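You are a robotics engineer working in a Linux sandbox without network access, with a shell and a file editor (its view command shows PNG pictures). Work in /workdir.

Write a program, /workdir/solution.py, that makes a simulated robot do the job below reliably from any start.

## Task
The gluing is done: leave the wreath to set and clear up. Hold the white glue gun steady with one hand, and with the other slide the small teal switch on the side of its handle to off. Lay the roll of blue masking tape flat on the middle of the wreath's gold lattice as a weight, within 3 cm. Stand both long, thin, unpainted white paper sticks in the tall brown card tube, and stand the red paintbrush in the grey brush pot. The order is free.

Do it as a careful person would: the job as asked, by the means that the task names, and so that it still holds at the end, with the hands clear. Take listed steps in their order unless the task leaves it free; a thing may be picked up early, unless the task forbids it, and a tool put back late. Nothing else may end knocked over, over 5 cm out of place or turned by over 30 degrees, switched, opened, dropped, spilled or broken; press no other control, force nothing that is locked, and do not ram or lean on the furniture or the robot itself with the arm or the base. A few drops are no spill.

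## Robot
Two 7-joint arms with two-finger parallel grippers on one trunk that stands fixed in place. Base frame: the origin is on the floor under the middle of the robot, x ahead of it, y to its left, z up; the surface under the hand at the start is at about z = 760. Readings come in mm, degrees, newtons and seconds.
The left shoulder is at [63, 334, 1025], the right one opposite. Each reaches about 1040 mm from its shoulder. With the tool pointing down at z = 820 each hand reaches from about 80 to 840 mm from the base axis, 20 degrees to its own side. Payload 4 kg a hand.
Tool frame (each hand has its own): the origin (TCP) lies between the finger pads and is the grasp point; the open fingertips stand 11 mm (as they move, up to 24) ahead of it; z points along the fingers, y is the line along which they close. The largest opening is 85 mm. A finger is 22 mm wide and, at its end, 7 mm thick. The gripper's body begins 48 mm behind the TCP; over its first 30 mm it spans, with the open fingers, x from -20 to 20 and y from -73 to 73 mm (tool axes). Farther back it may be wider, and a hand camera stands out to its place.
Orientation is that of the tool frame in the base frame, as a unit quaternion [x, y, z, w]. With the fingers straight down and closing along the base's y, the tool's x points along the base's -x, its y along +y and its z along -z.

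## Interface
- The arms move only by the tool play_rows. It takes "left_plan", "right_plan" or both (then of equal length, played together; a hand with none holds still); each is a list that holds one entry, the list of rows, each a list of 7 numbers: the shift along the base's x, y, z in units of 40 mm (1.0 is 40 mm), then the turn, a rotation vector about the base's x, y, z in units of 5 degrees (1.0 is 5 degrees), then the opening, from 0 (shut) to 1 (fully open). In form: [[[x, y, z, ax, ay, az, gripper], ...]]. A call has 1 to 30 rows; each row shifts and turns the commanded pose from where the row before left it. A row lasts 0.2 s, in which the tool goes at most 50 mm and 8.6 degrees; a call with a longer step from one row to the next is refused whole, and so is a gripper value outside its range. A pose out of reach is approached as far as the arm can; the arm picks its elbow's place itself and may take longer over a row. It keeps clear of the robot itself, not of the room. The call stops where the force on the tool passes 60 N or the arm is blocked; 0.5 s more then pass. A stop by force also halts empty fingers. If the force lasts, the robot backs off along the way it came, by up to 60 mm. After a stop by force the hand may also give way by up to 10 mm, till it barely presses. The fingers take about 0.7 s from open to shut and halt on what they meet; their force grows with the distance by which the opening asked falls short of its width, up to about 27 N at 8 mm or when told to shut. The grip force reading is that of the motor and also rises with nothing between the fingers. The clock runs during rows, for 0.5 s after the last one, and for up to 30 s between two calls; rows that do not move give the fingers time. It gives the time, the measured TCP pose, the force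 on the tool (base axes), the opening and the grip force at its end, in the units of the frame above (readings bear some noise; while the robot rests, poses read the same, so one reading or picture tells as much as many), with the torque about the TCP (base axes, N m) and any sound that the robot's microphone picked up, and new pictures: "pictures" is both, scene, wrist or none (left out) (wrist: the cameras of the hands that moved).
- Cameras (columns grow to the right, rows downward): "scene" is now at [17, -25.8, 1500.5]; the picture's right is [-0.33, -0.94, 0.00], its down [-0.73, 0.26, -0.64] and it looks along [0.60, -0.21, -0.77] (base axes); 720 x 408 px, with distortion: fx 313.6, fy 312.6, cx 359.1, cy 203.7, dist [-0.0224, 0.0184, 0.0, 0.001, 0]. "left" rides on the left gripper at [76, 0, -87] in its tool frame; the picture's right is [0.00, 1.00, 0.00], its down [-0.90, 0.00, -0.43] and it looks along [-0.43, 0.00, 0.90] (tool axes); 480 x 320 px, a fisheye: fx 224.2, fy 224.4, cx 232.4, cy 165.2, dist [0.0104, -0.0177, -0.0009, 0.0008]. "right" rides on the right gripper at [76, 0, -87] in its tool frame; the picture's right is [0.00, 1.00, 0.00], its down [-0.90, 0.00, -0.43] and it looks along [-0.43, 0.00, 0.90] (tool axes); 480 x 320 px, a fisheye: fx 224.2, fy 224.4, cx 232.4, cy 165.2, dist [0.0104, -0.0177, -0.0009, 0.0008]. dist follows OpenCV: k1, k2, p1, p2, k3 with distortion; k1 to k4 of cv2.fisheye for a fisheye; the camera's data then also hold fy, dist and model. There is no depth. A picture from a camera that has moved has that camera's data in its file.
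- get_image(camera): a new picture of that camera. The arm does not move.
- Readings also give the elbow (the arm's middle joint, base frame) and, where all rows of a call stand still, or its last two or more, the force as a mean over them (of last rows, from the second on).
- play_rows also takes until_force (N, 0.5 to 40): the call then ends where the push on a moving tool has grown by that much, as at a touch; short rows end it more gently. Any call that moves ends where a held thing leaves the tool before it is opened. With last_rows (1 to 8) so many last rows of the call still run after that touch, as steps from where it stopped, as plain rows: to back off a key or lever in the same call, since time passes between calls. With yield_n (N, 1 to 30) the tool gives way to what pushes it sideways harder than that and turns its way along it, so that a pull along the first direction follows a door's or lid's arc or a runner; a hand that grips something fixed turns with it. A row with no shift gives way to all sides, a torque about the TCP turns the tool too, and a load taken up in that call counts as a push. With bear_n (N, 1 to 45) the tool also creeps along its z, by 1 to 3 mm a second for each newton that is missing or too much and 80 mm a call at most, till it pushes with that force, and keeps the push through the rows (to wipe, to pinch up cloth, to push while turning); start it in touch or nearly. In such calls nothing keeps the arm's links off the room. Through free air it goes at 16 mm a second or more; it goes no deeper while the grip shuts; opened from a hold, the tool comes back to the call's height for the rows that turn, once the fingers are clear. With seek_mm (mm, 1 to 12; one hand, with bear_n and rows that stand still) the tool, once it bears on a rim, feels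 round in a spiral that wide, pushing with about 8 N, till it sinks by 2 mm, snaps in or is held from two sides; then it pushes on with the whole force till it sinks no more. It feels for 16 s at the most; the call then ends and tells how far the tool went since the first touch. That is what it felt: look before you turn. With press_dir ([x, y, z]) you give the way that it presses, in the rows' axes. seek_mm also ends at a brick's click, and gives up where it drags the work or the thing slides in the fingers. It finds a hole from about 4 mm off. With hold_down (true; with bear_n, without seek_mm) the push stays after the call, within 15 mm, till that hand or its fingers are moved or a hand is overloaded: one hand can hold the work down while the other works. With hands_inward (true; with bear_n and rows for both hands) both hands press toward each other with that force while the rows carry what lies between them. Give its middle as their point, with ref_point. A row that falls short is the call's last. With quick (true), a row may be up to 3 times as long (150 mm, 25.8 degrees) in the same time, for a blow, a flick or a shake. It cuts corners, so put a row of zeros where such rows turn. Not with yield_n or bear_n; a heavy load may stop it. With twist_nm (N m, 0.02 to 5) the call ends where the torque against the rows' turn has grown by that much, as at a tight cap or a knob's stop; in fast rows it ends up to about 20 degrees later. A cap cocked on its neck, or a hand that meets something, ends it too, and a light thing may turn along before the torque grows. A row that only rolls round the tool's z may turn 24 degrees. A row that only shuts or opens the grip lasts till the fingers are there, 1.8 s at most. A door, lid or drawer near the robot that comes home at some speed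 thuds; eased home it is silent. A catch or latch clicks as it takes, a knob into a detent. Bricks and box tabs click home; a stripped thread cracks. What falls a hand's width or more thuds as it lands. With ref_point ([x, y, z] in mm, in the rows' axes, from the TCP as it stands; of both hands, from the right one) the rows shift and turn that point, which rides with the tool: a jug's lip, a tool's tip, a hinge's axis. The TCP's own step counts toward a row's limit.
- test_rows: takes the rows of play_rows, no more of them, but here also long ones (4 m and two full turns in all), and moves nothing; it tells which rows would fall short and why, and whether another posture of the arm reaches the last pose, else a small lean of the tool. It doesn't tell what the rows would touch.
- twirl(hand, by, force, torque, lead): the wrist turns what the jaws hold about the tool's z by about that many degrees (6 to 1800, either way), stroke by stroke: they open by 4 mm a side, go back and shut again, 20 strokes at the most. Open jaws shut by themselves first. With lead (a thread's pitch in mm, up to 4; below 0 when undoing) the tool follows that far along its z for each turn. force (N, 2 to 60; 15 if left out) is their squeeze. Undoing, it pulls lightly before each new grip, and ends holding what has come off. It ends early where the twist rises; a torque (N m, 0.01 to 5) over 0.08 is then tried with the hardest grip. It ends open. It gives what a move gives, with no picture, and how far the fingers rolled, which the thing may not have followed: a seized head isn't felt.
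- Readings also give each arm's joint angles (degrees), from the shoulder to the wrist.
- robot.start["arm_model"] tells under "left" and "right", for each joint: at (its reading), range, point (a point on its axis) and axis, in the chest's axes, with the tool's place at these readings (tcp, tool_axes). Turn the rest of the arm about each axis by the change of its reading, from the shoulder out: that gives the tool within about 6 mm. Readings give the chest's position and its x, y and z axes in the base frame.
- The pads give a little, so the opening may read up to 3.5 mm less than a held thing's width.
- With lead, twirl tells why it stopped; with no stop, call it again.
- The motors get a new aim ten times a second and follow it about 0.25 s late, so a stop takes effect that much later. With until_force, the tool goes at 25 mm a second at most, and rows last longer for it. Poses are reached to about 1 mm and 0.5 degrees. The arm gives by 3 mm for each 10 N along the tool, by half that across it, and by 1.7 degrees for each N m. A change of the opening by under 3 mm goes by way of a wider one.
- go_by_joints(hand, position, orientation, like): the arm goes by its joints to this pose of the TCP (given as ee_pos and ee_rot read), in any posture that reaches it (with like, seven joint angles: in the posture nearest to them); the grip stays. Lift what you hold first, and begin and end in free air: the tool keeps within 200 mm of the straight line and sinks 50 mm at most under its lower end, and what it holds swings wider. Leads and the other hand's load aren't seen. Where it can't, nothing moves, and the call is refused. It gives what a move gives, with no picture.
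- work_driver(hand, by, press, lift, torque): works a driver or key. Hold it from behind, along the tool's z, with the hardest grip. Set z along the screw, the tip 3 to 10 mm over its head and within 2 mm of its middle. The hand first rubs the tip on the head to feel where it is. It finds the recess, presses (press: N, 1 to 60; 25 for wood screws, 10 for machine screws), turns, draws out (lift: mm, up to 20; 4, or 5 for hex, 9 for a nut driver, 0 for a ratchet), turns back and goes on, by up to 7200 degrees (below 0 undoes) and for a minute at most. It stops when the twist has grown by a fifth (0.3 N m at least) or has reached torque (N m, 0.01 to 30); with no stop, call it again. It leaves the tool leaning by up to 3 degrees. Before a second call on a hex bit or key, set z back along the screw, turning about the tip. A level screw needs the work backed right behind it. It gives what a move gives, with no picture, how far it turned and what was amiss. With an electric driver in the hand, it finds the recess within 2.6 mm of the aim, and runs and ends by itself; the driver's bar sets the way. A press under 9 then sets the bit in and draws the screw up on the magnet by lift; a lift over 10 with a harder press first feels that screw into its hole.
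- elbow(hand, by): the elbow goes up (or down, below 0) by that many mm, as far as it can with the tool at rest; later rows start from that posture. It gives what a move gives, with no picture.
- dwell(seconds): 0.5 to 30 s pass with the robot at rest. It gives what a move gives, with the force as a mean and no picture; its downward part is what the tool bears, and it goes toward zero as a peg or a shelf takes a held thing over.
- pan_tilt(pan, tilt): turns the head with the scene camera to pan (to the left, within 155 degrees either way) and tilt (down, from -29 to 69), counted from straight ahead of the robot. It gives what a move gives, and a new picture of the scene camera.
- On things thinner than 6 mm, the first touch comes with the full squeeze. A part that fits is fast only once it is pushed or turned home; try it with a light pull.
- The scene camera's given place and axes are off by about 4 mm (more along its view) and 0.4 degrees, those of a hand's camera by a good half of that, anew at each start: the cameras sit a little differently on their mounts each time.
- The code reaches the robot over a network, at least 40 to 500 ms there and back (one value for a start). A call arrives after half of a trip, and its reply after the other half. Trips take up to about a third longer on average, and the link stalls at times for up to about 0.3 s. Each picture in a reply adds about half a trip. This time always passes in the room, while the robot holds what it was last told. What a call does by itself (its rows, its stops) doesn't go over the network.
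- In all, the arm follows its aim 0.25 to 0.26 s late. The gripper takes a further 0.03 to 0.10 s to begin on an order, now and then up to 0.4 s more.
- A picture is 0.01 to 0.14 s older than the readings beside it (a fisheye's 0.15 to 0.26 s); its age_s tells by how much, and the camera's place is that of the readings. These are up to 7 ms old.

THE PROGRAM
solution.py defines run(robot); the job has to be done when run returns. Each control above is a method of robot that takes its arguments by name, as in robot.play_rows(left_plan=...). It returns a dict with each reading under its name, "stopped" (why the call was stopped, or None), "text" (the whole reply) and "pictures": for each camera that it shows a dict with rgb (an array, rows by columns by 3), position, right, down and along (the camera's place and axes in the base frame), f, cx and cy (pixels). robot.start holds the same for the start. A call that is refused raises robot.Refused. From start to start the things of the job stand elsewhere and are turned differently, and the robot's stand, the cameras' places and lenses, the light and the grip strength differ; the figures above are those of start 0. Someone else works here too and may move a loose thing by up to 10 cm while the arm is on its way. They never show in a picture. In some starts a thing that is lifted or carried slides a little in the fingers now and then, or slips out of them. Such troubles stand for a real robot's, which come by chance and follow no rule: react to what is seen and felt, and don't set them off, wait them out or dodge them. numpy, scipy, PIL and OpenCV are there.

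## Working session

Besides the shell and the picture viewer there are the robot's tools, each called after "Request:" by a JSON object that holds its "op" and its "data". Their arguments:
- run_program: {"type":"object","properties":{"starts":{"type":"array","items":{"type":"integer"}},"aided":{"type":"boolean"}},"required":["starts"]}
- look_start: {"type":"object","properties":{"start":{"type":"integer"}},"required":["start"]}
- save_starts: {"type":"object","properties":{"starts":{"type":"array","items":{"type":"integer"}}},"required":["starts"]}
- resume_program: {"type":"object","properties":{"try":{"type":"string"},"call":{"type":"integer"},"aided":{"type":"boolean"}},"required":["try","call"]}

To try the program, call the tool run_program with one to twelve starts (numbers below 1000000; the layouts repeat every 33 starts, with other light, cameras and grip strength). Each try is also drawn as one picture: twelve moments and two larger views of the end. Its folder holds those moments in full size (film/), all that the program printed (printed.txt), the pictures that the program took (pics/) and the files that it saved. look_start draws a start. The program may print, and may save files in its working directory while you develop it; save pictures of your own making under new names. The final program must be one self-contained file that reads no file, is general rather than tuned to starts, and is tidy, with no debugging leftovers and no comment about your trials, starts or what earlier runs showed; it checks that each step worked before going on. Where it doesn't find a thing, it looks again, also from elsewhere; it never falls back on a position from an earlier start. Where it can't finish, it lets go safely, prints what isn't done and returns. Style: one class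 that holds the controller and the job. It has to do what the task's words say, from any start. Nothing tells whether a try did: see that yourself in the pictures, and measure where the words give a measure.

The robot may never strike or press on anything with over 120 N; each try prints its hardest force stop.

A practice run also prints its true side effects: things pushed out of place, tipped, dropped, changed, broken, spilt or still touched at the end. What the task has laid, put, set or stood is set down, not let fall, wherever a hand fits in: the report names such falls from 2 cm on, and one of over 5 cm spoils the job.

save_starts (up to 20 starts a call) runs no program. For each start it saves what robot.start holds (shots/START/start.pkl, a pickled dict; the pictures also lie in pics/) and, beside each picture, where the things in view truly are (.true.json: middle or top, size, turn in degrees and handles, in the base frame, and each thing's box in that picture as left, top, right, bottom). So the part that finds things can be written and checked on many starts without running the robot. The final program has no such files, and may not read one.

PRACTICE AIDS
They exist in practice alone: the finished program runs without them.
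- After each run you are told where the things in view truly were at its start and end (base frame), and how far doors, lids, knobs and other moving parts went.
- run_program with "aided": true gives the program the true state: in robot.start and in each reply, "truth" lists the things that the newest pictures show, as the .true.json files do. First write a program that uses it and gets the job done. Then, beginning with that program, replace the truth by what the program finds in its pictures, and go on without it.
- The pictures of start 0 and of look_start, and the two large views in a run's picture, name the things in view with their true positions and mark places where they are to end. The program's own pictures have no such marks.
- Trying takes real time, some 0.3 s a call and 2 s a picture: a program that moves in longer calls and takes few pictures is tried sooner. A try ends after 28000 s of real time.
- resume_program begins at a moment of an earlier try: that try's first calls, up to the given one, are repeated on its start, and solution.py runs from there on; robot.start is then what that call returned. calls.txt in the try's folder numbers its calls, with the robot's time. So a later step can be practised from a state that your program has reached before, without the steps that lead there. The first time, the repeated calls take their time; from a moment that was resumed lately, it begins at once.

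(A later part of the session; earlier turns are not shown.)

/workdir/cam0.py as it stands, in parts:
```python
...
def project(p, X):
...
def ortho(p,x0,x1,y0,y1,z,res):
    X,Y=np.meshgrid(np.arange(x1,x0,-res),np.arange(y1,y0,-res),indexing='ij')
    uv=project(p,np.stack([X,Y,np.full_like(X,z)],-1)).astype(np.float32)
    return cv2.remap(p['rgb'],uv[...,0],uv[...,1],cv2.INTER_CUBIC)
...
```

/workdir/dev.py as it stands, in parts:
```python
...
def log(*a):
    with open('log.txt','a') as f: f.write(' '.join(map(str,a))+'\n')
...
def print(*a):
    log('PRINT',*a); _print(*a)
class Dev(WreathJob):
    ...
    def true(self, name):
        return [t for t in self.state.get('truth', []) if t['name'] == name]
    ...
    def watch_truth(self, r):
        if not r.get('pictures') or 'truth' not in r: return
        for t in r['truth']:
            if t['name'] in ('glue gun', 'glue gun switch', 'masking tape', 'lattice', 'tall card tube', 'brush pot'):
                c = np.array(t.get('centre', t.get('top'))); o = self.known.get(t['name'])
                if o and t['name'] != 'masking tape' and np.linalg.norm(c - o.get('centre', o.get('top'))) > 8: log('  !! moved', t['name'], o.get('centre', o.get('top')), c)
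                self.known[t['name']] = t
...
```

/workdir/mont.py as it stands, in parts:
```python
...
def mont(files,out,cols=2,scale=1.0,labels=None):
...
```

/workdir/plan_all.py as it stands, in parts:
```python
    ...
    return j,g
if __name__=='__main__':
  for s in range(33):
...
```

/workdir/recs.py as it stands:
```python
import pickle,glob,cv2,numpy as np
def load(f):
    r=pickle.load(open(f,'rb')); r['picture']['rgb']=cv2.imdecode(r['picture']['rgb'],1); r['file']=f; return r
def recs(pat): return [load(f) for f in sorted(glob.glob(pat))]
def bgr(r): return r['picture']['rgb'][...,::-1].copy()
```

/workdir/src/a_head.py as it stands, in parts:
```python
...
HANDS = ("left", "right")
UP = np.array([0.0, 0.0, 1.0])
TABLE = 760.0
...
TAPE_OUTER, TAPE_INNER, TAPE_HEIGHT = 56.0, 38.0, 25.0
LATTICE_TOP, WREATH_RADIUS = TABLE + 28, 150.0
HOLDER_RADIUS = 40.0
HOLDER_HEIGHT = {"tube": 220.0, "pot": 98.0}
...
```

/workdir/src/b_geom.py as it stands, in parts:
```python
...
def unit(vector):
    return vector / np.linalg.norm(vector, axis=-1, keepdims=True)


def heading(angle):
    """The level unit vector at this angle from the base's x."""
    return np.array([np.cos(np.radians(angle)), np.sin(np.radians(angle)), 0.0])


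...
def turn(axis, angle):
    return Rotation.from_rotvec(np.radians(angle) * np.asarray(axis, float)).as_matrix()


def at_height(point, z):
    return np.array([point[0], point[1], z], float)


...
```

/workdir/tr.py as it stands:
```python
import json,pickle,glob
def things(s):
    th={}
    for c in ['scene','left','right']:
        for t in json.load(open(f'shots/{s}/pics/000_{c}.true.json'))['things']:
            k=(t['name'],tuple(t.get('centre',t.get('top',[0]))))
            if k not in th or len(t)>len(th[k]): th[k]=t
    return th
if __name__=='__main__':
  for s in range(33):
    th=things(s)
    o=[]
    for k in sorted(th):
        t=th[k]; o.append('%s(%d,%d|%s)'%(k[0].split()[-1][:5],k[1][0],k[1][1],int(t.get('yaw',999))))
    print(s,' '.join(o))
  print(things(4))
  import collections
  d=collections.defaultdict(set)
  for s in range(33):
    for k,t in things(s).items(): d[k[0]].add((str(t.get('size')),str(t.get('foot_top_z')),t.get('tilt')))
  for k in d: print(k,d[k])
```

View /workdir/v/g.png

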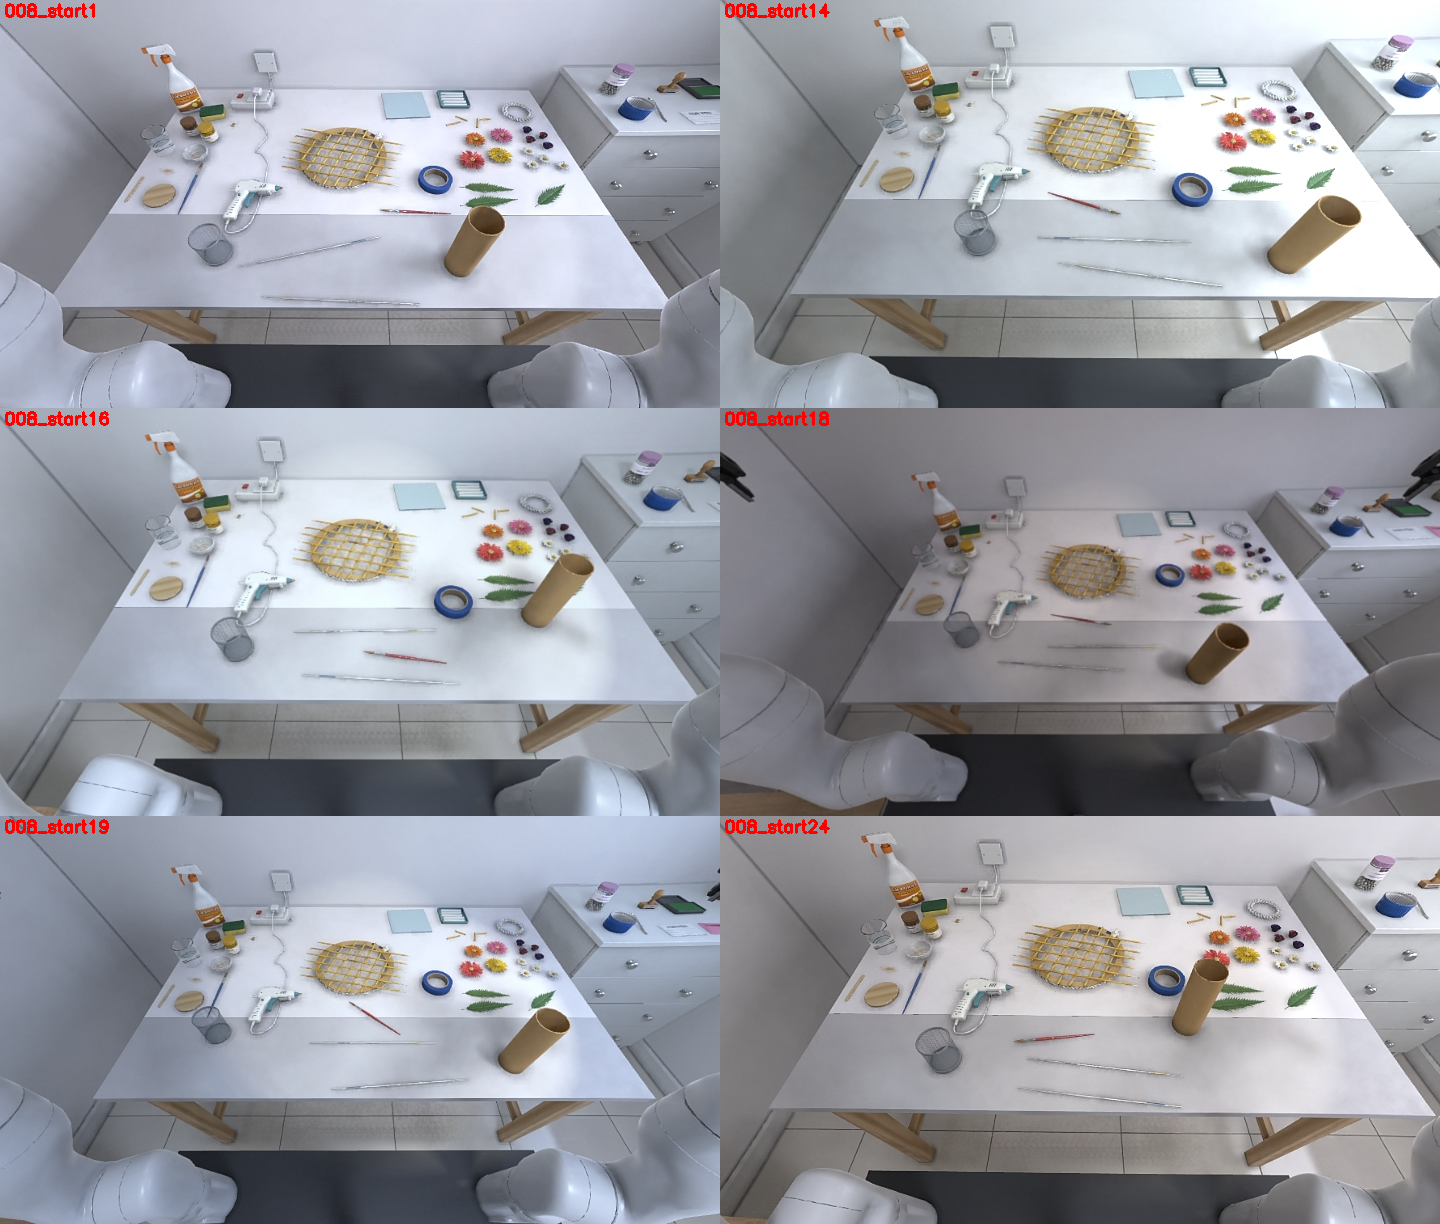

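```bash
cd /workdir && cat > t1.py <<'EOF'
from recs import *; from cam0 import *; from mont import mont
import glob
ims=[];L=[]
for s in ('18','14','24'):
    R=recs(f'runs/008_start{s}/rec_*.pkl')
    for r in R:
        if r['what'].startswith('stood') and r['picture']['model']=='fisheye': ims.append(bgr(r)); L.append(s+r['what'])
for s in ('18','14','24'):
    R=recs(f'runs/008_start{s}/rec_*.pkl')
    for r in R:
        if r['what'] in('wreath',) and r['picture']['model']=='fisheye': ims.append(bgr(r)); L.append(s+r['what'])
mont(ims,'v/g.png',3,labels=L)
EOF
python3 t1.py
```

```text
(no output)
```

View /workdir/v/g.png

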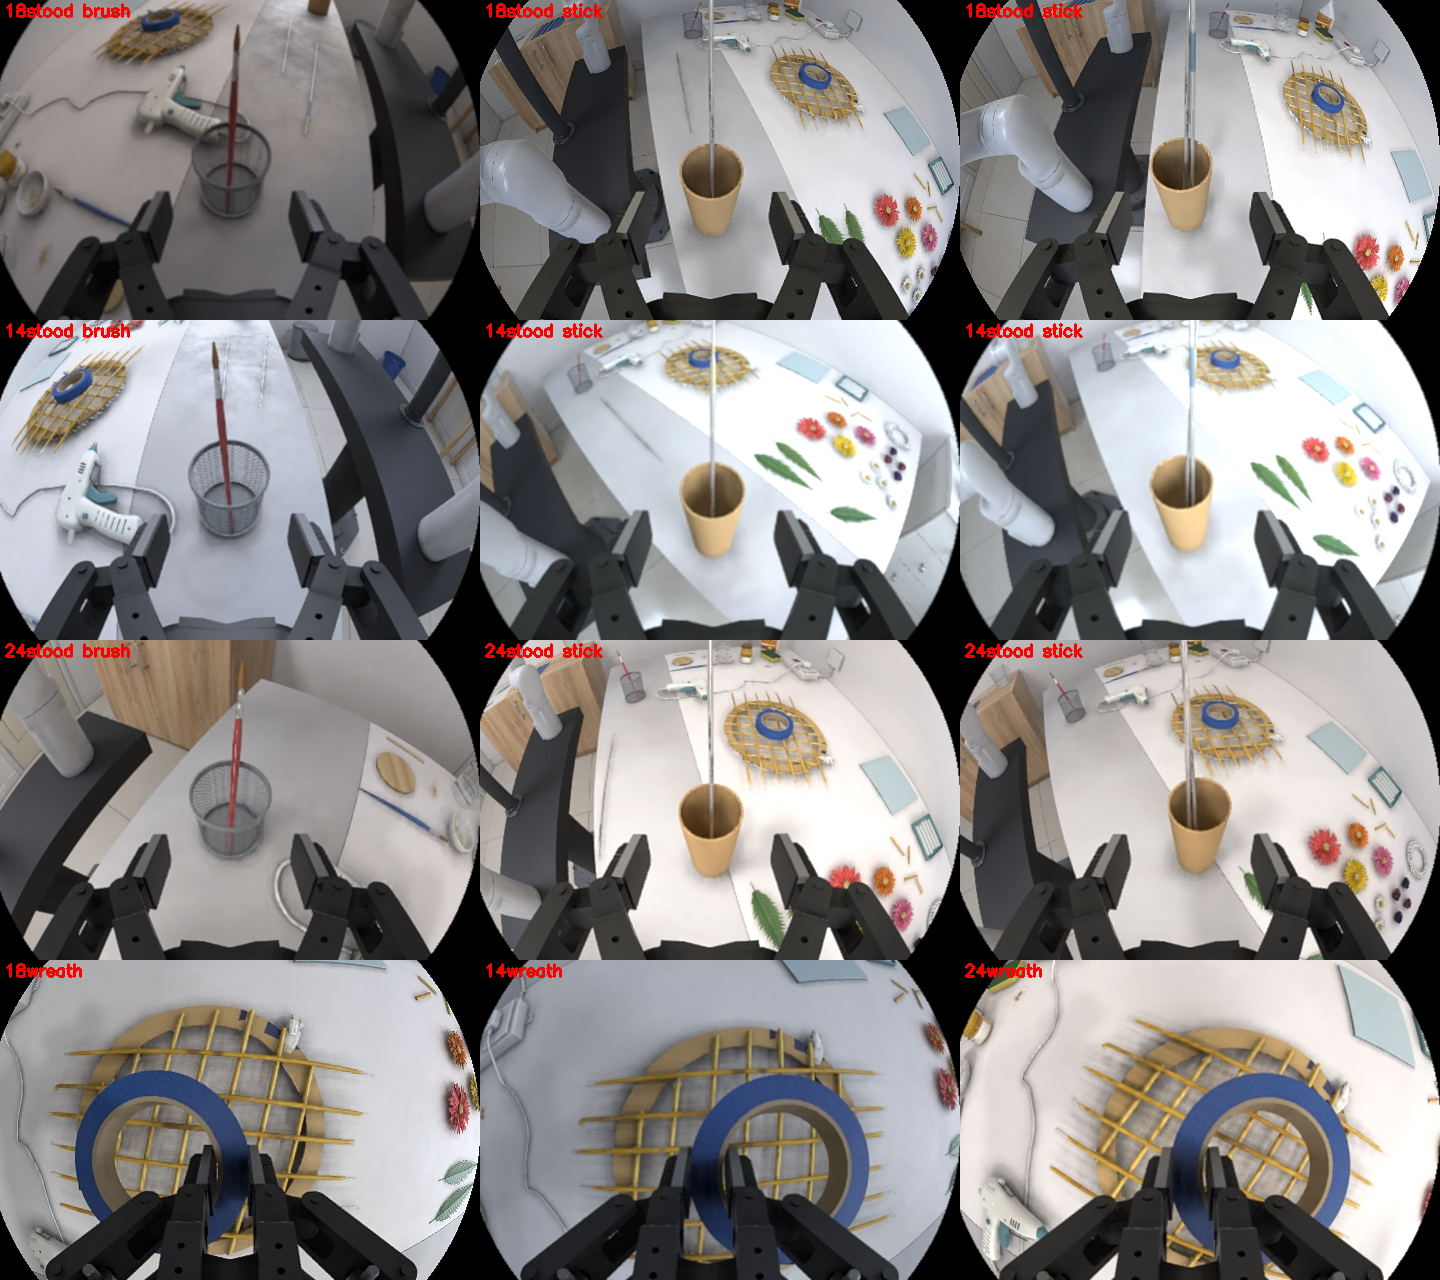

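```bash
cd /workdir && cat > data.py <<'EOF'
import pickle,glob,json,numpy as np,cv2
from recs import *
from tr import things
def shots():
    out=[]
    for d in sorted(glob.glob('shots/*'),key=lambda d:int(d.split('/')[1])):
        s=int(d.split('/')[1]); st=pickle.load(open(d+'/start.pkl','rb'))
        out.append(dict(what='shot',picture=st['pictures']['scene'],truth=json.load(open(d+'/pics/000_scene.true.json'))['things'],file=d,layout=s%33))
    return out
def allrecs(pat='runs/0*_start*/rec_*.pkl'):
    R=recs(pat)
    for r in R: r['layout']=int(r['file'].split('start')[1].split('/')[0])%33
    return R
def T(r,name): return [t for t in (r['truth'] or []) if t['name']==name]
_L={}
def L(r,name):
    if r['layout'] not in _L: _L[r['layout']]=list(things(r['layout']).values())
    return T(r,name) or [t for t in _L[r['layout']] if t['name']==name]
EOF
cat > t4.py <<'EOF'
from data import *; from cam0 import project
import collections
exec(''.join(open(f).read() for f in sorted(glob.glob('src/[a-b]*_*.py'))))
def chroma(p):
    l=np.log(p['rgb'].astype(np.float32)+10); g=l.mean(2)
    c=np.stack([l[...,0]-l[...,1],l[...,2]-l[...,1]],-1)
    k=(g>np.median(g))&(p['rgb'].max(2)<250)
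    return np.dstack([c-np.median(c[k],0),g-np.percentile(g,75)])
S=collections.defaultdict(list)
R=allrecs('runs/00[78]_start*/rec_*.pkl'); print(len(R), collections.Counter(r['what'] for r in R))
for r in R:
    p=r['picture']; C=chroma(p); cam='hand' if p['model']=='fisheye' else 'head'
    def at(name,X):
        u=project(p,np.array(X,float)); u=np.round(u).astype(int)
        if 0<=u[0]<C.shape[1] and 0<=u[1]<C.shape[0]: S[cam,name].append(C[u[1],u[0]])
    if r['what']=='survey' or r['what'] in('tape','gun','brush','wreath'):
        for t in T(r,'masking tape'):
            if r['what'] in('tape','survey'):
                c=np.array(t['centre']); d=unit(at_height(c-p['position'],0)); at('tape top',c+48*d+13*UP); at('tape side',c-56*d)
        for t in T(r,'tall card tube'):
            if r['what']=='survey':
                c=np.array(t['centre']); d=unit(at_height(c-p['position'],0)); at('tube side',c-40*d); at('tube mouth',c+110*UP); at('tube low',c-40*d-90*UP)
        for t in T(r,'brush pot'):
            if r['what']=='survey':
                c=np.array(t['centre']); at('pot bottom',at_height(c,763)); at('pot mouth',at_height(c,858))
        for t in T(r,'glue gun'):
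            if r['what']=='gun':
                c=at_height(t['centre'],0); at('trigger',c+[10,14,783]); at('gun body',c+[55,0,797]); at('cone',c+[46,-67,783]); at('switch',c+[15.5,48,794])
        for t in T(r,'lattice'):
            if r['what'] in('wreath','survey'): at('ring',np.array(t['top'])+[138,18,-12])
        for t in T(r,'art brush'):
            if r['what']=='brush' and t['centre'][1]<150:
                for k in (-40,0,30,50,70,85,100): at('brush%4d'%k,np.array(t['centre'])+k*heading(t['yaw'])+2*UP)
for k in sorted(S):
    v=np.array(S[k]); print(k,len(v),*['%s'%np.percentile(v[:,i],[5,50,95]).round(2) for i in range(3)])
EOF
python3 t4.py
```

```text
609 Counter({'survey': 117, 'gun': 76, 'tape': 52, 'stick': 50, 'lifted': 49, 'stood stick': 46, 'wreath': 36, 'brush': 28, 'stood brush': 24, 'held stick': 23, 'hover stick': 23, 'down stick': 23, 'trouble': 14, 'held tape': 12, 'held brush': 12, 'hover brush': 12, 'down brush': 12})
('hand', 'brush   0') 28 [0.22 0.49 0.71] [-0.06 -0.01  0.01] [-0.96 -0.66 -0.24]
('hand', 'brush  30') 28 [0.28 0.56 0.71] [-0.05 -0.02  0.03] [-1.12 -0.7  -0.24]
('hand', 'brush  50') 27 [0.19 0.58 0.78] [-0.05 -0.01  0.01] [-1.19 -0.73 -0.37]
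('hand', 'brush  70') 27 [-0.03 -0.01  0.01] [-0.04 -0.01  0.03] [-0.62 -0.35 -0.01]
('hand', 'brush  85') 27 [0.03 0.11 0.25] [-0.42 -0.16 -0.03] [-1.06 -0.56 -0.12]
('hand', 'brush -40') 27 [0.08 0.33 0.7 ] [-0.03 -0.01  0.01] [-0.78 -0.49 -0.04]
('hand', 'brush 100') 27 [0.03 0.17 0.27] [-0.42 -0.22 -0.03] [-1.02 -0.5  -0.26]
('hand', 'cone') 54 [-0.35 -0.04  0.02] [-0.02  0.01  0.05] [-1.83 -0.39  0.28]
('hand', 'gun body') 51 [-0.02 -0.01 -0.01] [-0.04 -0.03 -0.03] [-0.13  0.1   0.14]
('hand', 'ring') 12 [-0.16  0.06  0.12] [-0.21 -0.09  0.21] [-0.94 -0.77 -0.63]
('hand', 'switch') 54 [-0.33 -0.2  -0.01] [-0.04  0.02  0.04] [-0.51 -0.4   0.07]
('hand', 'tape side') 28 [-0.35 -0.28  0.01] [0.02 0.41 0.47] [-0.99 -0.81 -0.19]
('hand', 'tape top') 28 [-0.33 -0.23 -0.1 ] [0.24 0.39 0.47] [-1.19 -0.76 -0.58]
('hand', 'trigger') 54 [-0.32 -0.06  0.  ] [-0.01  0.02  0.04] [-1.21 -0.39 -0.26]
('head', 'cone') 22 [-0.3  -0.21 -0.07] [-0.01  0.03  0.05] [-0.5  -0.37 -0.16]
('head', 'gun body') 22 [-0.02 -0.01  0.01] [-0.06 -0.04 -0.02] [-0.03  0.11  0.18]
('head', 'pot bottom') 94 [-0.05 -0.04 -0.02] [0.01 0.04 0.06] [-0.63 -0.51 -0.4 ]
('head', 'pot mouth') 94 [-0.02 -0.01  0.  ] [0.   0.02 0.04] [-0.39 -0.27 -0.15]
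('head', 'ring') 141 [0.14 0.16 0.22] [-0.56 -0.37 -0.27] [-0.82 -0.4  -0.22]
('head', 'switch') 22 [-0.17 -0.06 -0.01] [-0.05 -0.02  0.03] [-0.56 -0.17  0.11]
('head', 'tape side') 141 [-0.42 -0.36 -0.22] [0.34 0.47 0.5 ] [-1.3  -0.94 -0.77]
('head', 'tape top') 141 [-0.31 -0.09  0.04] [-0.09  0.2   0.45] [-0.83 -0.51  0.01]
('head', 'trigger') 22 [-0.34 -0.28 -0.17] [0.02 0.03 0.05] [-0.58 -0.49 -0.3 ]
('head', 'tube low') 117 [0.16 0.18 0.21] [-0.36 -0.32 -0.29] [-0.97 -0.78 -0.6 ]
('head', 'tube mouth') 117 [0.22 0.26 0.31] [-0.48 -0.41 -0.35] [-1.21 -0.98 -0.76]
('head', 'tube side') 117 [0.17 0.19 0.21] [-0.38 -0.34 -0.32] [-0.83 -0.67 -0.5 ]
```

```bash
cd /workdir && cat > t1.py <<'EOF'
from data import *; from cam0 import *; from mont import mont
ims=[]
for r in allrecs('runs/00[78]_start*/rec_001_survey.pkl')+allrecs('runs/008_start*/rec_*hover_brush.pkl'):
    p=r['picture']; c=project(p,np.array(L(r,'brush pot')[0]['centre'])+[0,0,30]).astype(int)
    ims.append(cv2.resize(bgr(r)[max(0,c[1]-45):c[1]+45,max(0,c[0]-45):c[0]+45],None,fx=3,fy=3,interpolation=cv2.INTER_CUBIC))
mont(ims,'v/g.png',5)
EOF
python3 t1.py
```

```text
(no output)
```

View /workdir/v/g.png

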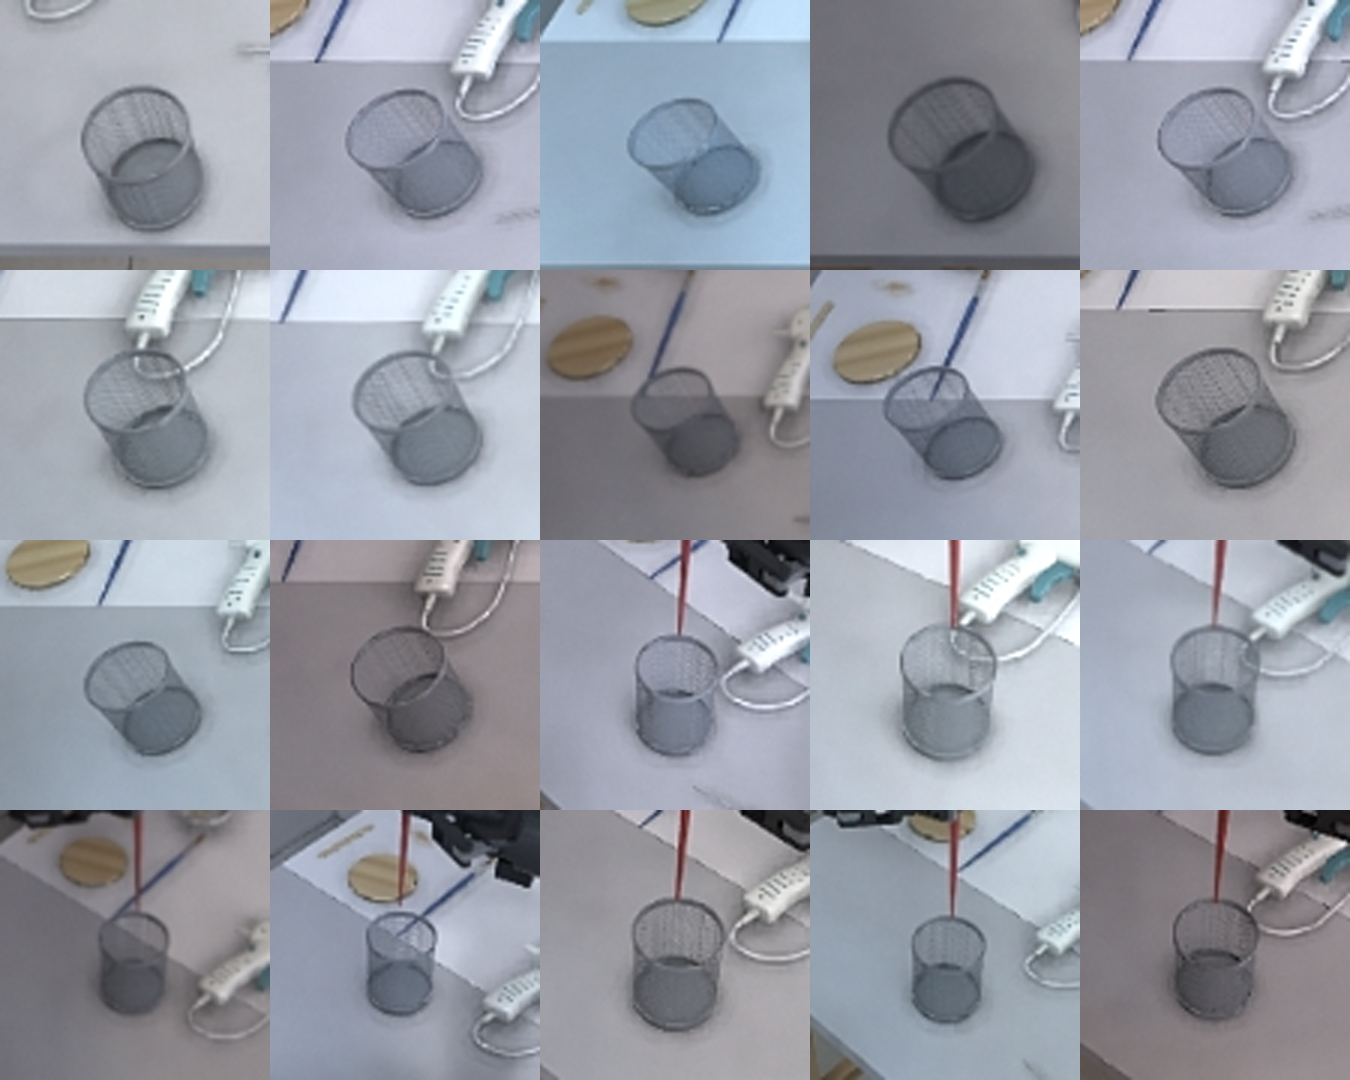

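```bash
cd /workdir && cat > t1.py <<'EOF'
from data import *; from cam0 import *; from mont import mont
ims=[]
R=allrecs('runs/008_start*/rec_*wreath.pkl')
for r in [r for r in R if r['picture']['model']=='fisheye'][:3]+[r for r in R if r['picture']['model']!='fisheye'][:3]:
    p=r['picture']; c=L(r,'lattice')[0]['top']
    o=ortho(p,c[0]-220,c[0]+220,c[1]-220,c[1]+220,776,1)[...,::-1].copy()
    for rad in (150,120): cv2.circle(o,(220,220),rad,(0,0,255),1)
    ims.append(o)
R=allrecs('runs/008_start*/rec_*_tape.pkl')
for r in [r for r in R if r['picture']['model']=='fisheye' and r['what']=='tape'][:6]:
    p=r['picture']; c=L(r,'masking tape')[0]['centre']
    o=ortho(p,c[0]-110,c[0]+110,c[1]-110,c[1]+110,785,0.5)[...,::-1].copy()
    for rad in (56,41): cv2.circle(o,(220,220),rad*2,(0,0,255),1)
    ims.append(o)
mont(ims,'v/g.png',3)
EOF
python3 t1.py
```

```text
(no output)
```

View /workdir/v/g.png

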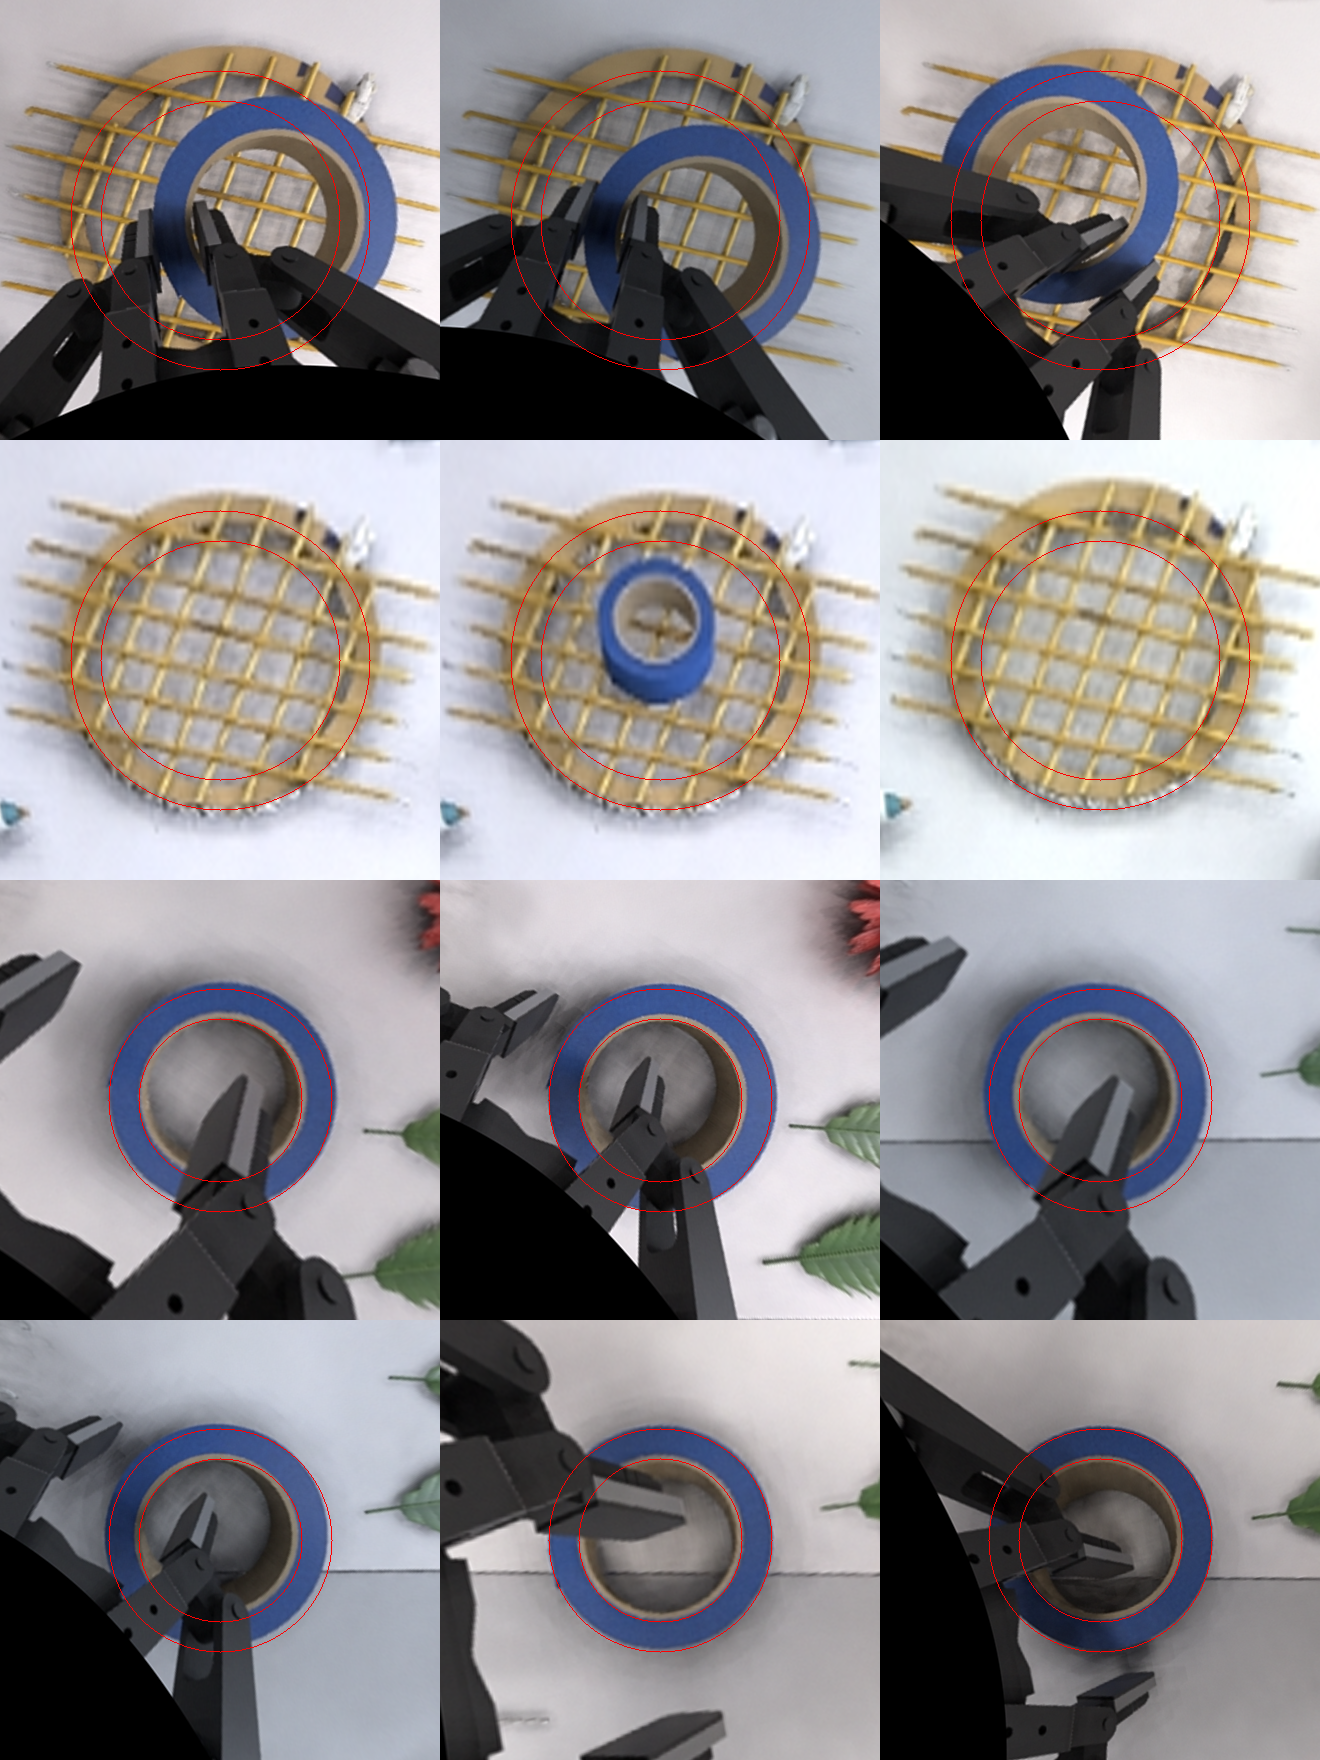

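```bash
cd /workdir && cat > src/c_vision.py <<'EOF'


# ---------------------------------------------------------------- reading pictures

def project(picture, points):
    """The pixels at which a picture shows these points."""
    offsets = points - np.asarray(picture["position"])
    x, y, z = (offsets @ np.asarray(picture[axis]) for axis in ("right", "down", "along"))
    k = picture["dist"]
    if picture["model"] == "fisheye":
        radius = np.hypot(x, y) + 1e-9
        angle = np.minimum(np.arctan2(radius, z), 1.5)
        scale = angle * np.polyval([*k[::-1], 1], angle ** 2) / radius
        u, v = x * scale, y * scale
    else:
        x, y = (np.clip(part / np.maximum(z, 1), -1.6, 1.6) for part in (x, y))
        square = x * x + y * y
        scale = np.polyval([k[4], k[1], k[0], 1], square)
        u = x * scale + 2 * k[2] * x * y + k[3] * (square + 2 * x * x)
        v = y * scale + 2 * k[3] * x * y + k[2] * (square + 2 * y * y)
    return picture["f"] * u + picture["cx"], picture["fy"] * v + picture["cy"]


def read_colours(picture):
    """Adds to a picture its lightness (a logarithm) and how much of each tint a pixel has, from 0 to 1."""
    logs = np.log(picture["rgb"].astype(np.float32) + 10)
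    light = logs.mean(2)
    chroma = logs[..., [0, 2]] - logs[..., [1]]
    chroma -= np.median(chroma[(light >= np.percentile(light, 40)) & (light <= np.percentile(light, 80))], 0)
    layers = {"light": light, "colour": np.linalg.norm(chroma, axis=2)}
    for name, (red, blue) in TINTS.items():
        along, across = chroma @ [red, blue], np.abs(chroma @ [blue, -red])
        layers[name] = np.clip((along - 1.3 * across) / (red ** 2 + blue ** 2), 0, 1)
    return {**picture, **layers}


def sample(picture, layer, points):
    """A layer's values at these points; NaN where they are out of view."""
    columns, rows = project(picture, points)
    return ndimage.map_coordinates(picture[layer], [rows, columns], order=1, cval=np.nan)


def best_fit(score, *spans, rounds=3):
    """Search a grid over these spans, then ever finer ones round its best point. Gives that and its score."""
    for _ in range(rounds + 1):
        grid = np.stack(np.meshgrid(*spans, indexing="ij"), -1).reshape(-1, len(spans))
        scores = np.concatenate([score(part) for part in np.array_split(grid, len(grid) // 2000 + 1)])
        best = grid[np.argmax(scores)]
        spans = [value + (span[1] - span[0]) * np.linspace(-1, 1, 7) for value, span in zip(best, spans)]
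    return best, scores.max()


def search_spans(near, reach, step):
    """Spans of x and y round a place, or over the whole table where there is none."""
    if near is None:
        return [np.arange(low, high, step) for low, high in TABLE_BOUNDS]
    return [value + np.arange(-reach, reach + 1, step) for value in near[:2]]


def edge_score(picture, layer, points, normals, margins, contrast):
    """For rows of points on an edge, how well a layer falls off across it by this contrast."""
    falls = [sample(picture, layer, points - margin * normals) - sample(picture, layer, points + margin * normals)
             for margin in margins]
    return np.nan_to_num(np.clip(np.array(falls) / contrast, -0.5, 1)).mean((0, 2))


def circle(centres, radius, count=24):
    """Points on a level circle round each centre, and their outward normals."""
    normals = np.array([heading(angle) for angle in np.arange(count) * 360 / count])
    return centres[:, None] + radius * normals, normals


def outline(picture, centres, radius, height):
    """Points on the outline of a cylinder that stands on each centre, and their outward normals."""
    away = unit((centres - picture["position"]) * [1, 1, 0])[:, None]
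    side = np.cross(UP, away)
    walls = int(height / 25)
    angles = np.radians([*np.arange(-75, 76, 15), *np.arange(105, 256, 15), *[90] * walls, *[270] * walls])[:, None]
    rises = np.array([height] * 11 + [0] * 11 + [*(np.arange(walls) + 0.5) / walls * height] * 2)[:, None]
    normals = np.cos(angles) * away + np.sin(angles) * side
    return centres[:, None] + radius * normals + rises * UP, normals


def on_level(places, z):
    return np.column_stack([places[:, :2], np.full(len(places), z)])
EOF
python3 - <<'EOF'
p='/workdir/src/a_head.py'; s=open(p).read()
s+='''TINTS = {"tan": (0.16, -0.33), "blue": (-0.25, 0.36), "teal": (-0.26, 0.02), "red": (0.42, -0.02)}   # log r/g, log b/g
TABLE_BOUNDS = ((200.0, 1150.0), (-800.0, 760.0))
'''
open(p,'w').write(s)
EOF
cat > vis.py <<'EOF'
from data import *
import time
exec(''.join(open(f).read() for f in sorted(glob.glob('src/[a-c]*_*.py'))))
def P(r):
    if 'light' not in r['picture']: r['picture']=read_colours(r['picture'])
    return r['picture']
def cam(r): return 'hand' if r['picture']['model']=='fisheye' else 'head'
EOF
cat > t5.py <<'EOF'
from vis import *
R=allrecs('runs/00[78]_start*/rec_*wreath.pkl')
for z in (776,782,785,788):
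  for c in ('head','hand'):
    o=[]
    for r in R:
        if cam(r)!=c: continue
        p=P(r); t=np.array(L(r,'lattice')[0]['top'])
        def score(g):
            pts,n=circle(on_level(g,z),1,48); C=on_level(g,z)[:,None]
            return edge_score(p,'tan',C+g[:,2,None,None]*n,n,(3,7),0.8)
        b,s=best_fit(score,*search_spans(t,30,5),np.arange(140,170,3.))
        o.append([*(b[:2]-t[:2]),b[2],s])
    o=np.array(o); print(z,c,o.mean(0).round(2),o.std(0).round(2))
EOF
python3 t5.py
```

```text
776 head [ 1.2630e+01 -1.2000e-01  1.5946e+02  6.1000e-01] [7.09 3.55 1.46 0.02]
776 hand [ 12.93  -2.48 159.57   0.46] [5.89 4.59 5.97 0.05]
782 head [  5.83  -0.17 158.14   0.61] [7.07 3.47 1.45 0.02]
782 hand [ 13.04  -2.18 155.57   0.46] [6.08 4.92 5.96 0.05]
785 head [  2.48  -0.17 157.49   0.61] [7.05 3.44 1.43 0.02]
785 hand [ 12.35  -2.55 154.31   0.46] [6.79 5.17 6.58 0.05]
788 head [ -0.94  -0.18 156.83   0.61] [7.08 3.44 1.45 0.02]
788 hand [ 12.58  -2.56 152.22   0.46] [7.12 5.47 6.73 0.05]
```

```bash
cd /workdir && cat > t5.py <<'EOF'
from vis import *
np.set_printoptions(suppress=True)
R=allrecs('runs/00[78]_start*/rec_*wreath.pkl')
for z,ro,ri in ((782,158,132),(785,157,131),(785,159,133),(788,157,131)):
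  for c in ('head','hand'):
    o=[]
    for r in R:
        if cam(r)!=c: continue
        p=P(r); t=np.array(L(r,'lattice')[0]['top'])
        def score(g):
            pts,n=circle(on_level(g,z),ro,48); pi,_=circle(on_level(g,z),ri,48)
            return edge_score(p,'tan',pts,n,(3,7,12),0.8)+0.5*edge_score(p,'tan',pi,-n,(3,7,12),0.8)
        b,s=best_fit(score,*search_spans(t,120,8))
        o.append([*(b[:2]-t[:2]),s])
    o=np.array(o); print(z,ro,c,o.mean(0).round(2),o.std(0).round(2),o[:,2].min())
EOF
python3 t5.py
```

```text
782 158 head [5.22 0.02 0.84] [6.67 3.56 0.03] 0.7519721927289803
782 158 hand [10.32 -0.77  0.56] [2.81 1.87 0.06] 0.43423602914389436
785 157 head [1.59 0.06 0.84] [6.66 3.48 0.03] 0.7468845161277173
785 157 hand [ 9.7  -0.89  0.55] [2.84 1.83 0.05] 0.43292386051093107
785 159 head [2.44 0.02 0.82] [6.63 3.43 0.04] 0.7400943218447684
785 159 hand [ 7.78 -1.68  0.53] [2.81 2.73 0.05] 0.42981316900815425
788 157 head [-1.49 -0.01  0.84] [6.59 3.45 0.03] 0.7604085256681008
788 157 hand [ 7.53 -1.56  0.53] [2.93 2.34 0.05] 0.43160977631499176
```

```bash
cd /workdir && cat > src/cc_find.py <<'EOF'


# ---------------------------------------------------------------- finding things
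# Each finder gives None where it isn't sure. near is where the thing was seen last.

def find_holder(picture, holder, near=None):
    """The middle of the foot of the brown tube or of the grey pot."""
    height = HOLDER_HEIGHT[holder]

    def score(places):
        centres = on_level(places, TABLE)
        points, normals = outline(picture, centres, HOLDER_RADIUS, height)
        if holder == "tube":
            return edge_score(picture, "tan", points, normals, (3, 7), 0.8)
        inside = np.nan_to_num(sample(picture, "colour", points - 12 * normals), nan=1)
        return edge_score(picture, "light", points, normals, (3, 7), -0.17) - 2.5 * np.median(inside, axis=1)

    place, quality = best_fit(score, *search_spans(near, 120, 7))
    DBG.append(quality)
    return at_height(place, TABLE) if quality > 0.45 else None


def find_wreath(picture, near=None):
    """The middle of the lattice's top, from both edges of the card ring."""
    def score(places):
        centres = on_level(places, LATTICE_TOP)
        outer, inner = (edge_score(picture, "tan", *circle(centres, radius, 40), (3, 7, 12), contrast)
                        for radius, contrast in ((WREATH_RADIUS, 0.8), (WREATH_RADIUS - 26, -0.8)))
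        return outer + inner / 2

    place, quality = best_fit(score, *search_spans(near, 120, 10))
    DBG.append(quality)
    return at_height(place, LATTICE_TOP) if quality > 0.33 else None


def find_tape(picture, wreath, near=None):
    """The middle of the roll's underside, on the table or on the wreath."""
    def resting(places):
        on_wreath = np.linalg.norm(places[:, :2] - wreath[:2], axis=1) < WREATH_RADIUS
        return np.column_stack([places, np.where(on_wreath, LATTICE_TOP, TABLE)])

    def score(places):
        centres = resting(places)
        outer = edge_score(picture, "blue", *outline(picture, centres, TAPE_OUTER, TAPE_HEIGHT), (2, 6), 0.7)
        inner = edge_score(picture, "blue", *circle(centres + TAPE_HEIGHT * UP, TAPE_INNER + 3), (2, 6), -0.7)
        return (outer + inner) / 2

    place, quality = best_fit(score, *search_spans(near, 120, 6))
    DBG.append(quality)
    return resting(place[None])[0] if quality > 0.4 else None
DBG=[]
EOF
sed -i 's/LATTICE_TOP, WREATH_RADIUS = TABLE + 28, 150.0/LATTICE_TOP, WREATH_RADIUS = TABLE + 28, 158.5/' src/a_head.py
cat > ev1.py <<'EOF'
from vis import *
import sys
np.set_printoptions(suppress=True,linewidth=160)
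def rep(name,o):
    if not o: return
    v=np.array([e for e,_ in o]); d=np.linalg.norm(v[:,:2],axis=1)
    print(name,len(v),'mean',np.nanmean(v,0).round(2),'sd',np.nanstd(v,0).round(2),'max',np.nanmax(d).round(1),'minq %.2f'%v[:,-1].min(),'none',np.isnan(d).sum())
    for (e,f),dd in zip(o,d):
        if not dd<LIM: print('    ',f,np.round(e,2))
def tryf(o,r,f,t,*a):
    t0=time.time(); x=f(P(r),*a); o.append(([*((x-t)[:2] if x is not None else [np.nan]*2),time.time()-t0,DBG[-1]],r['file']))
LIM=18
if __name__=='__main__':
  R=allrecs('runs/00[78]_start*/rec_001_survey.pkl')+allrecs('runs/008_start*/rec_*stood_stick.pkl')[1::4]
  for nm,D in (('surv',R[:12]),('shots',shots())):
    for key,name,f,a in (('centre','tall card tube',find_holder,lambda r:['tube']),('centre','brush pot',find_holder,lambda r:['pot']),('top','lattice',find_wreath,lambda r:[]),('centre','masking tape',find_tape,lambda r:[np.array(L(r,'lattice')[0]['top'])])):
        o=[]
        for r in D: tryf(o,r,f,np.array(L(r,name)[0][key]),*a(r))
        rep(nm+' '+name,o)
EOF
python3 ev1.py
```

```text
surv tall card tube 12 mean [-0.08  2.03  0.29  0.83] sd [3.55 3.54 0.02 0.07] max 9.5 minq 0.66 none 0
surv brush pot 12 mean [0.67 1.61 0.25 0.87] sd [5.31 4.56 0.01 0.04] max 13.6 minq 0.80 none 0
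surv lattice 12 mean [-1.69  0.25  0.37  0.84] sd [6.69 3.38 0.02 0.05] max 12.9 minq 0.74 none 0
surv masking tape 12 mean [-0.1   1.99  0.45  0.81] sd [5.76 3.66 0.01 0.09] max 11.8 minq 0.61 none 0
shots tall card tube 33 mean [1.03 0.75 0.33 0.83] sd [4.86 5.02 0.02 0.07] max 13.1 minq 0.67 none 0
shots brush pot 33 mean [ 29.85 -41.64   0.26   0.84] sd [117.3  166.35   0.01   0.08] max 916.1 minq 0.63 none 0
     shots/20 [ 448.52 -641.78    0.26    0.63]
     shots/28 [ 530.52 -746.81    0.25    0.66]
shots lattice 33 mean [-1.31 -0.54  0.35  0.77] sd [6.74 4.37 0.02 0.07] max 21.9 minq 0.63 none 0
     shots/30 [-21.78  -2.37   0.35   0.66]
shots masking tape 33 mean [1.32 1.15 0.42 0.59] sd [6.71 4.9  0.02 0.28] max 18.0 minq 0.09 none 9
     shots/3 [ nan  nan 0.43 0.1 ]
     shots/8 [ nan  nan 0.42 0.1 ]
     shots/10 [ nan  nan 0.43 0.15]
     shots/21 [ nan  nan 0.41 0.09]
     shots/23 [ nan  nan 0.41 0.33]
     shots/26 [ nan  nan 0.43 0.1 ]
     shots/28 [ nan  nan 0.44 0.26]
     shots/30 [-17.44   4.44   0.43   0.45]
     shots/31 [ nan  nan 0.47 0.13]
     shots/32 [ nan  nan 0.47 0.37]
```

```bash
cd /workdir && cat > t6.py <<'EOF'
from vis import *; from mont import mont
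R=allrecs('runs/00[78]_start*/rec_*gun.pkl')
G={'head':[],'left':[],'right':[]}
for r in R:
    p=r['picture']
    if cam(r)=='head': G['head'].append(r); continue
    h=min(HANDS,key=lambda h:np.linalg.norm(r['poses'][h][0]-p['position']))
    sw=T(r,'glue gun switch')
    if h=='right' and sw and sw[0]['now']<6: continue
    G[h].append(r)
print({k:len(v) for k,v in G.items()})
ims=[]
for z in (784,790.5,793.5):
  for k in ('left','right'):
    acc=[]
    for r in G[k]:
        t=L(r,'glue gun')[0]; a=t['yaw']+90
        gun=dict(switch=np.array(t['centre']) + turn(UP, a) @ [15.5, 47.7, 0],angle=a)
        X,Y=np.meshgrid(np.arange(60,-90,-1/3),np.arange(40,-140,-1/3),indexing='ij')
        pts=at_height(gun['switch'],0)+np.stack([X,Y,np.full_like(X,z)],-1)@turn(UP,a).T
        acc.append(np.nan_to_num(sample(P(r),'teal',pts)))
    m=np.mean(acc,0); im=cv2.cvtColor((255-255*np.clip(m*1.2,0,1)).astype(np.uint8),8)
    for x in range(-90,61,10):
        cv2.line(im,(0,(60-x)*3),(540,(60-x)*3),(255,220,200),1); cv2.putText(im,str(x),(0,(60-x)*3),0,0.35,(0,0,255),1)
    for y in range(-140,41,10):
        cv2.line(im,((40-y)*3,0),((40-y)*3,450),(255,220,200),1); cv2.putText(im,str(y),((40-y)*3-8,445),0,0.3,(0,0,255),1)
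    ims.append(im)
    lab,n=ndimage.label(m>0.22)
    print(z,k,[(round(np.average(X[lab==i],weights=m[lab==i]),1).item(),round(np.average(Y[lab==i],weights=m[lab==i]),1).item(),int((lab==i).sum()/9)) for i in range(1,n+1) if (lab==i).sum()>60])
mont(ims[:4],'v/g.png',2)
EOF
python3 t6.py
```

```text
{'head': 22, 'left': 34, 'right': 10}
784 left [(32.6, -119.2, 226), (-9.1, -26.7, 1112), (1.9, 0.0, 83), (-48.2, 16.0, 26), (-57.5, 18.1, 30), (-66.7, 19.7, 33)]
784 right [(8.3, -26.3, 26), (-2.3, 8.2, 105), (-26.6, -25.6, 577)]
790.5 left [(30.0, -113.7, 200), (-10.2, -24.7, 1025), (0.5, 1.1, 77), (-39.5, 8.2, 8), (-47.6, 16.2, 27), (-56.5, 18.2, 30), (-65.4, 19.6, 33)]
790.5 right [(8.0, -29.6, 24), (-2.4, 3.6, 98), (-25.7, -29.0, 538)]
793.5 left [(28.8, -111.2, 190), (-10.8, -23.8, 995), (-0.2, 1.6, 73), (-39.5, 8.2, 8), (-47.4, 16.2, 26), (-56.1, 18.1, 28), (-64.8, 19.4, 31)]
793.5 right [(7.8, -31.1, 22), (-2.4, 1.5, 96), (-25.3, -30.5, 520)]
```

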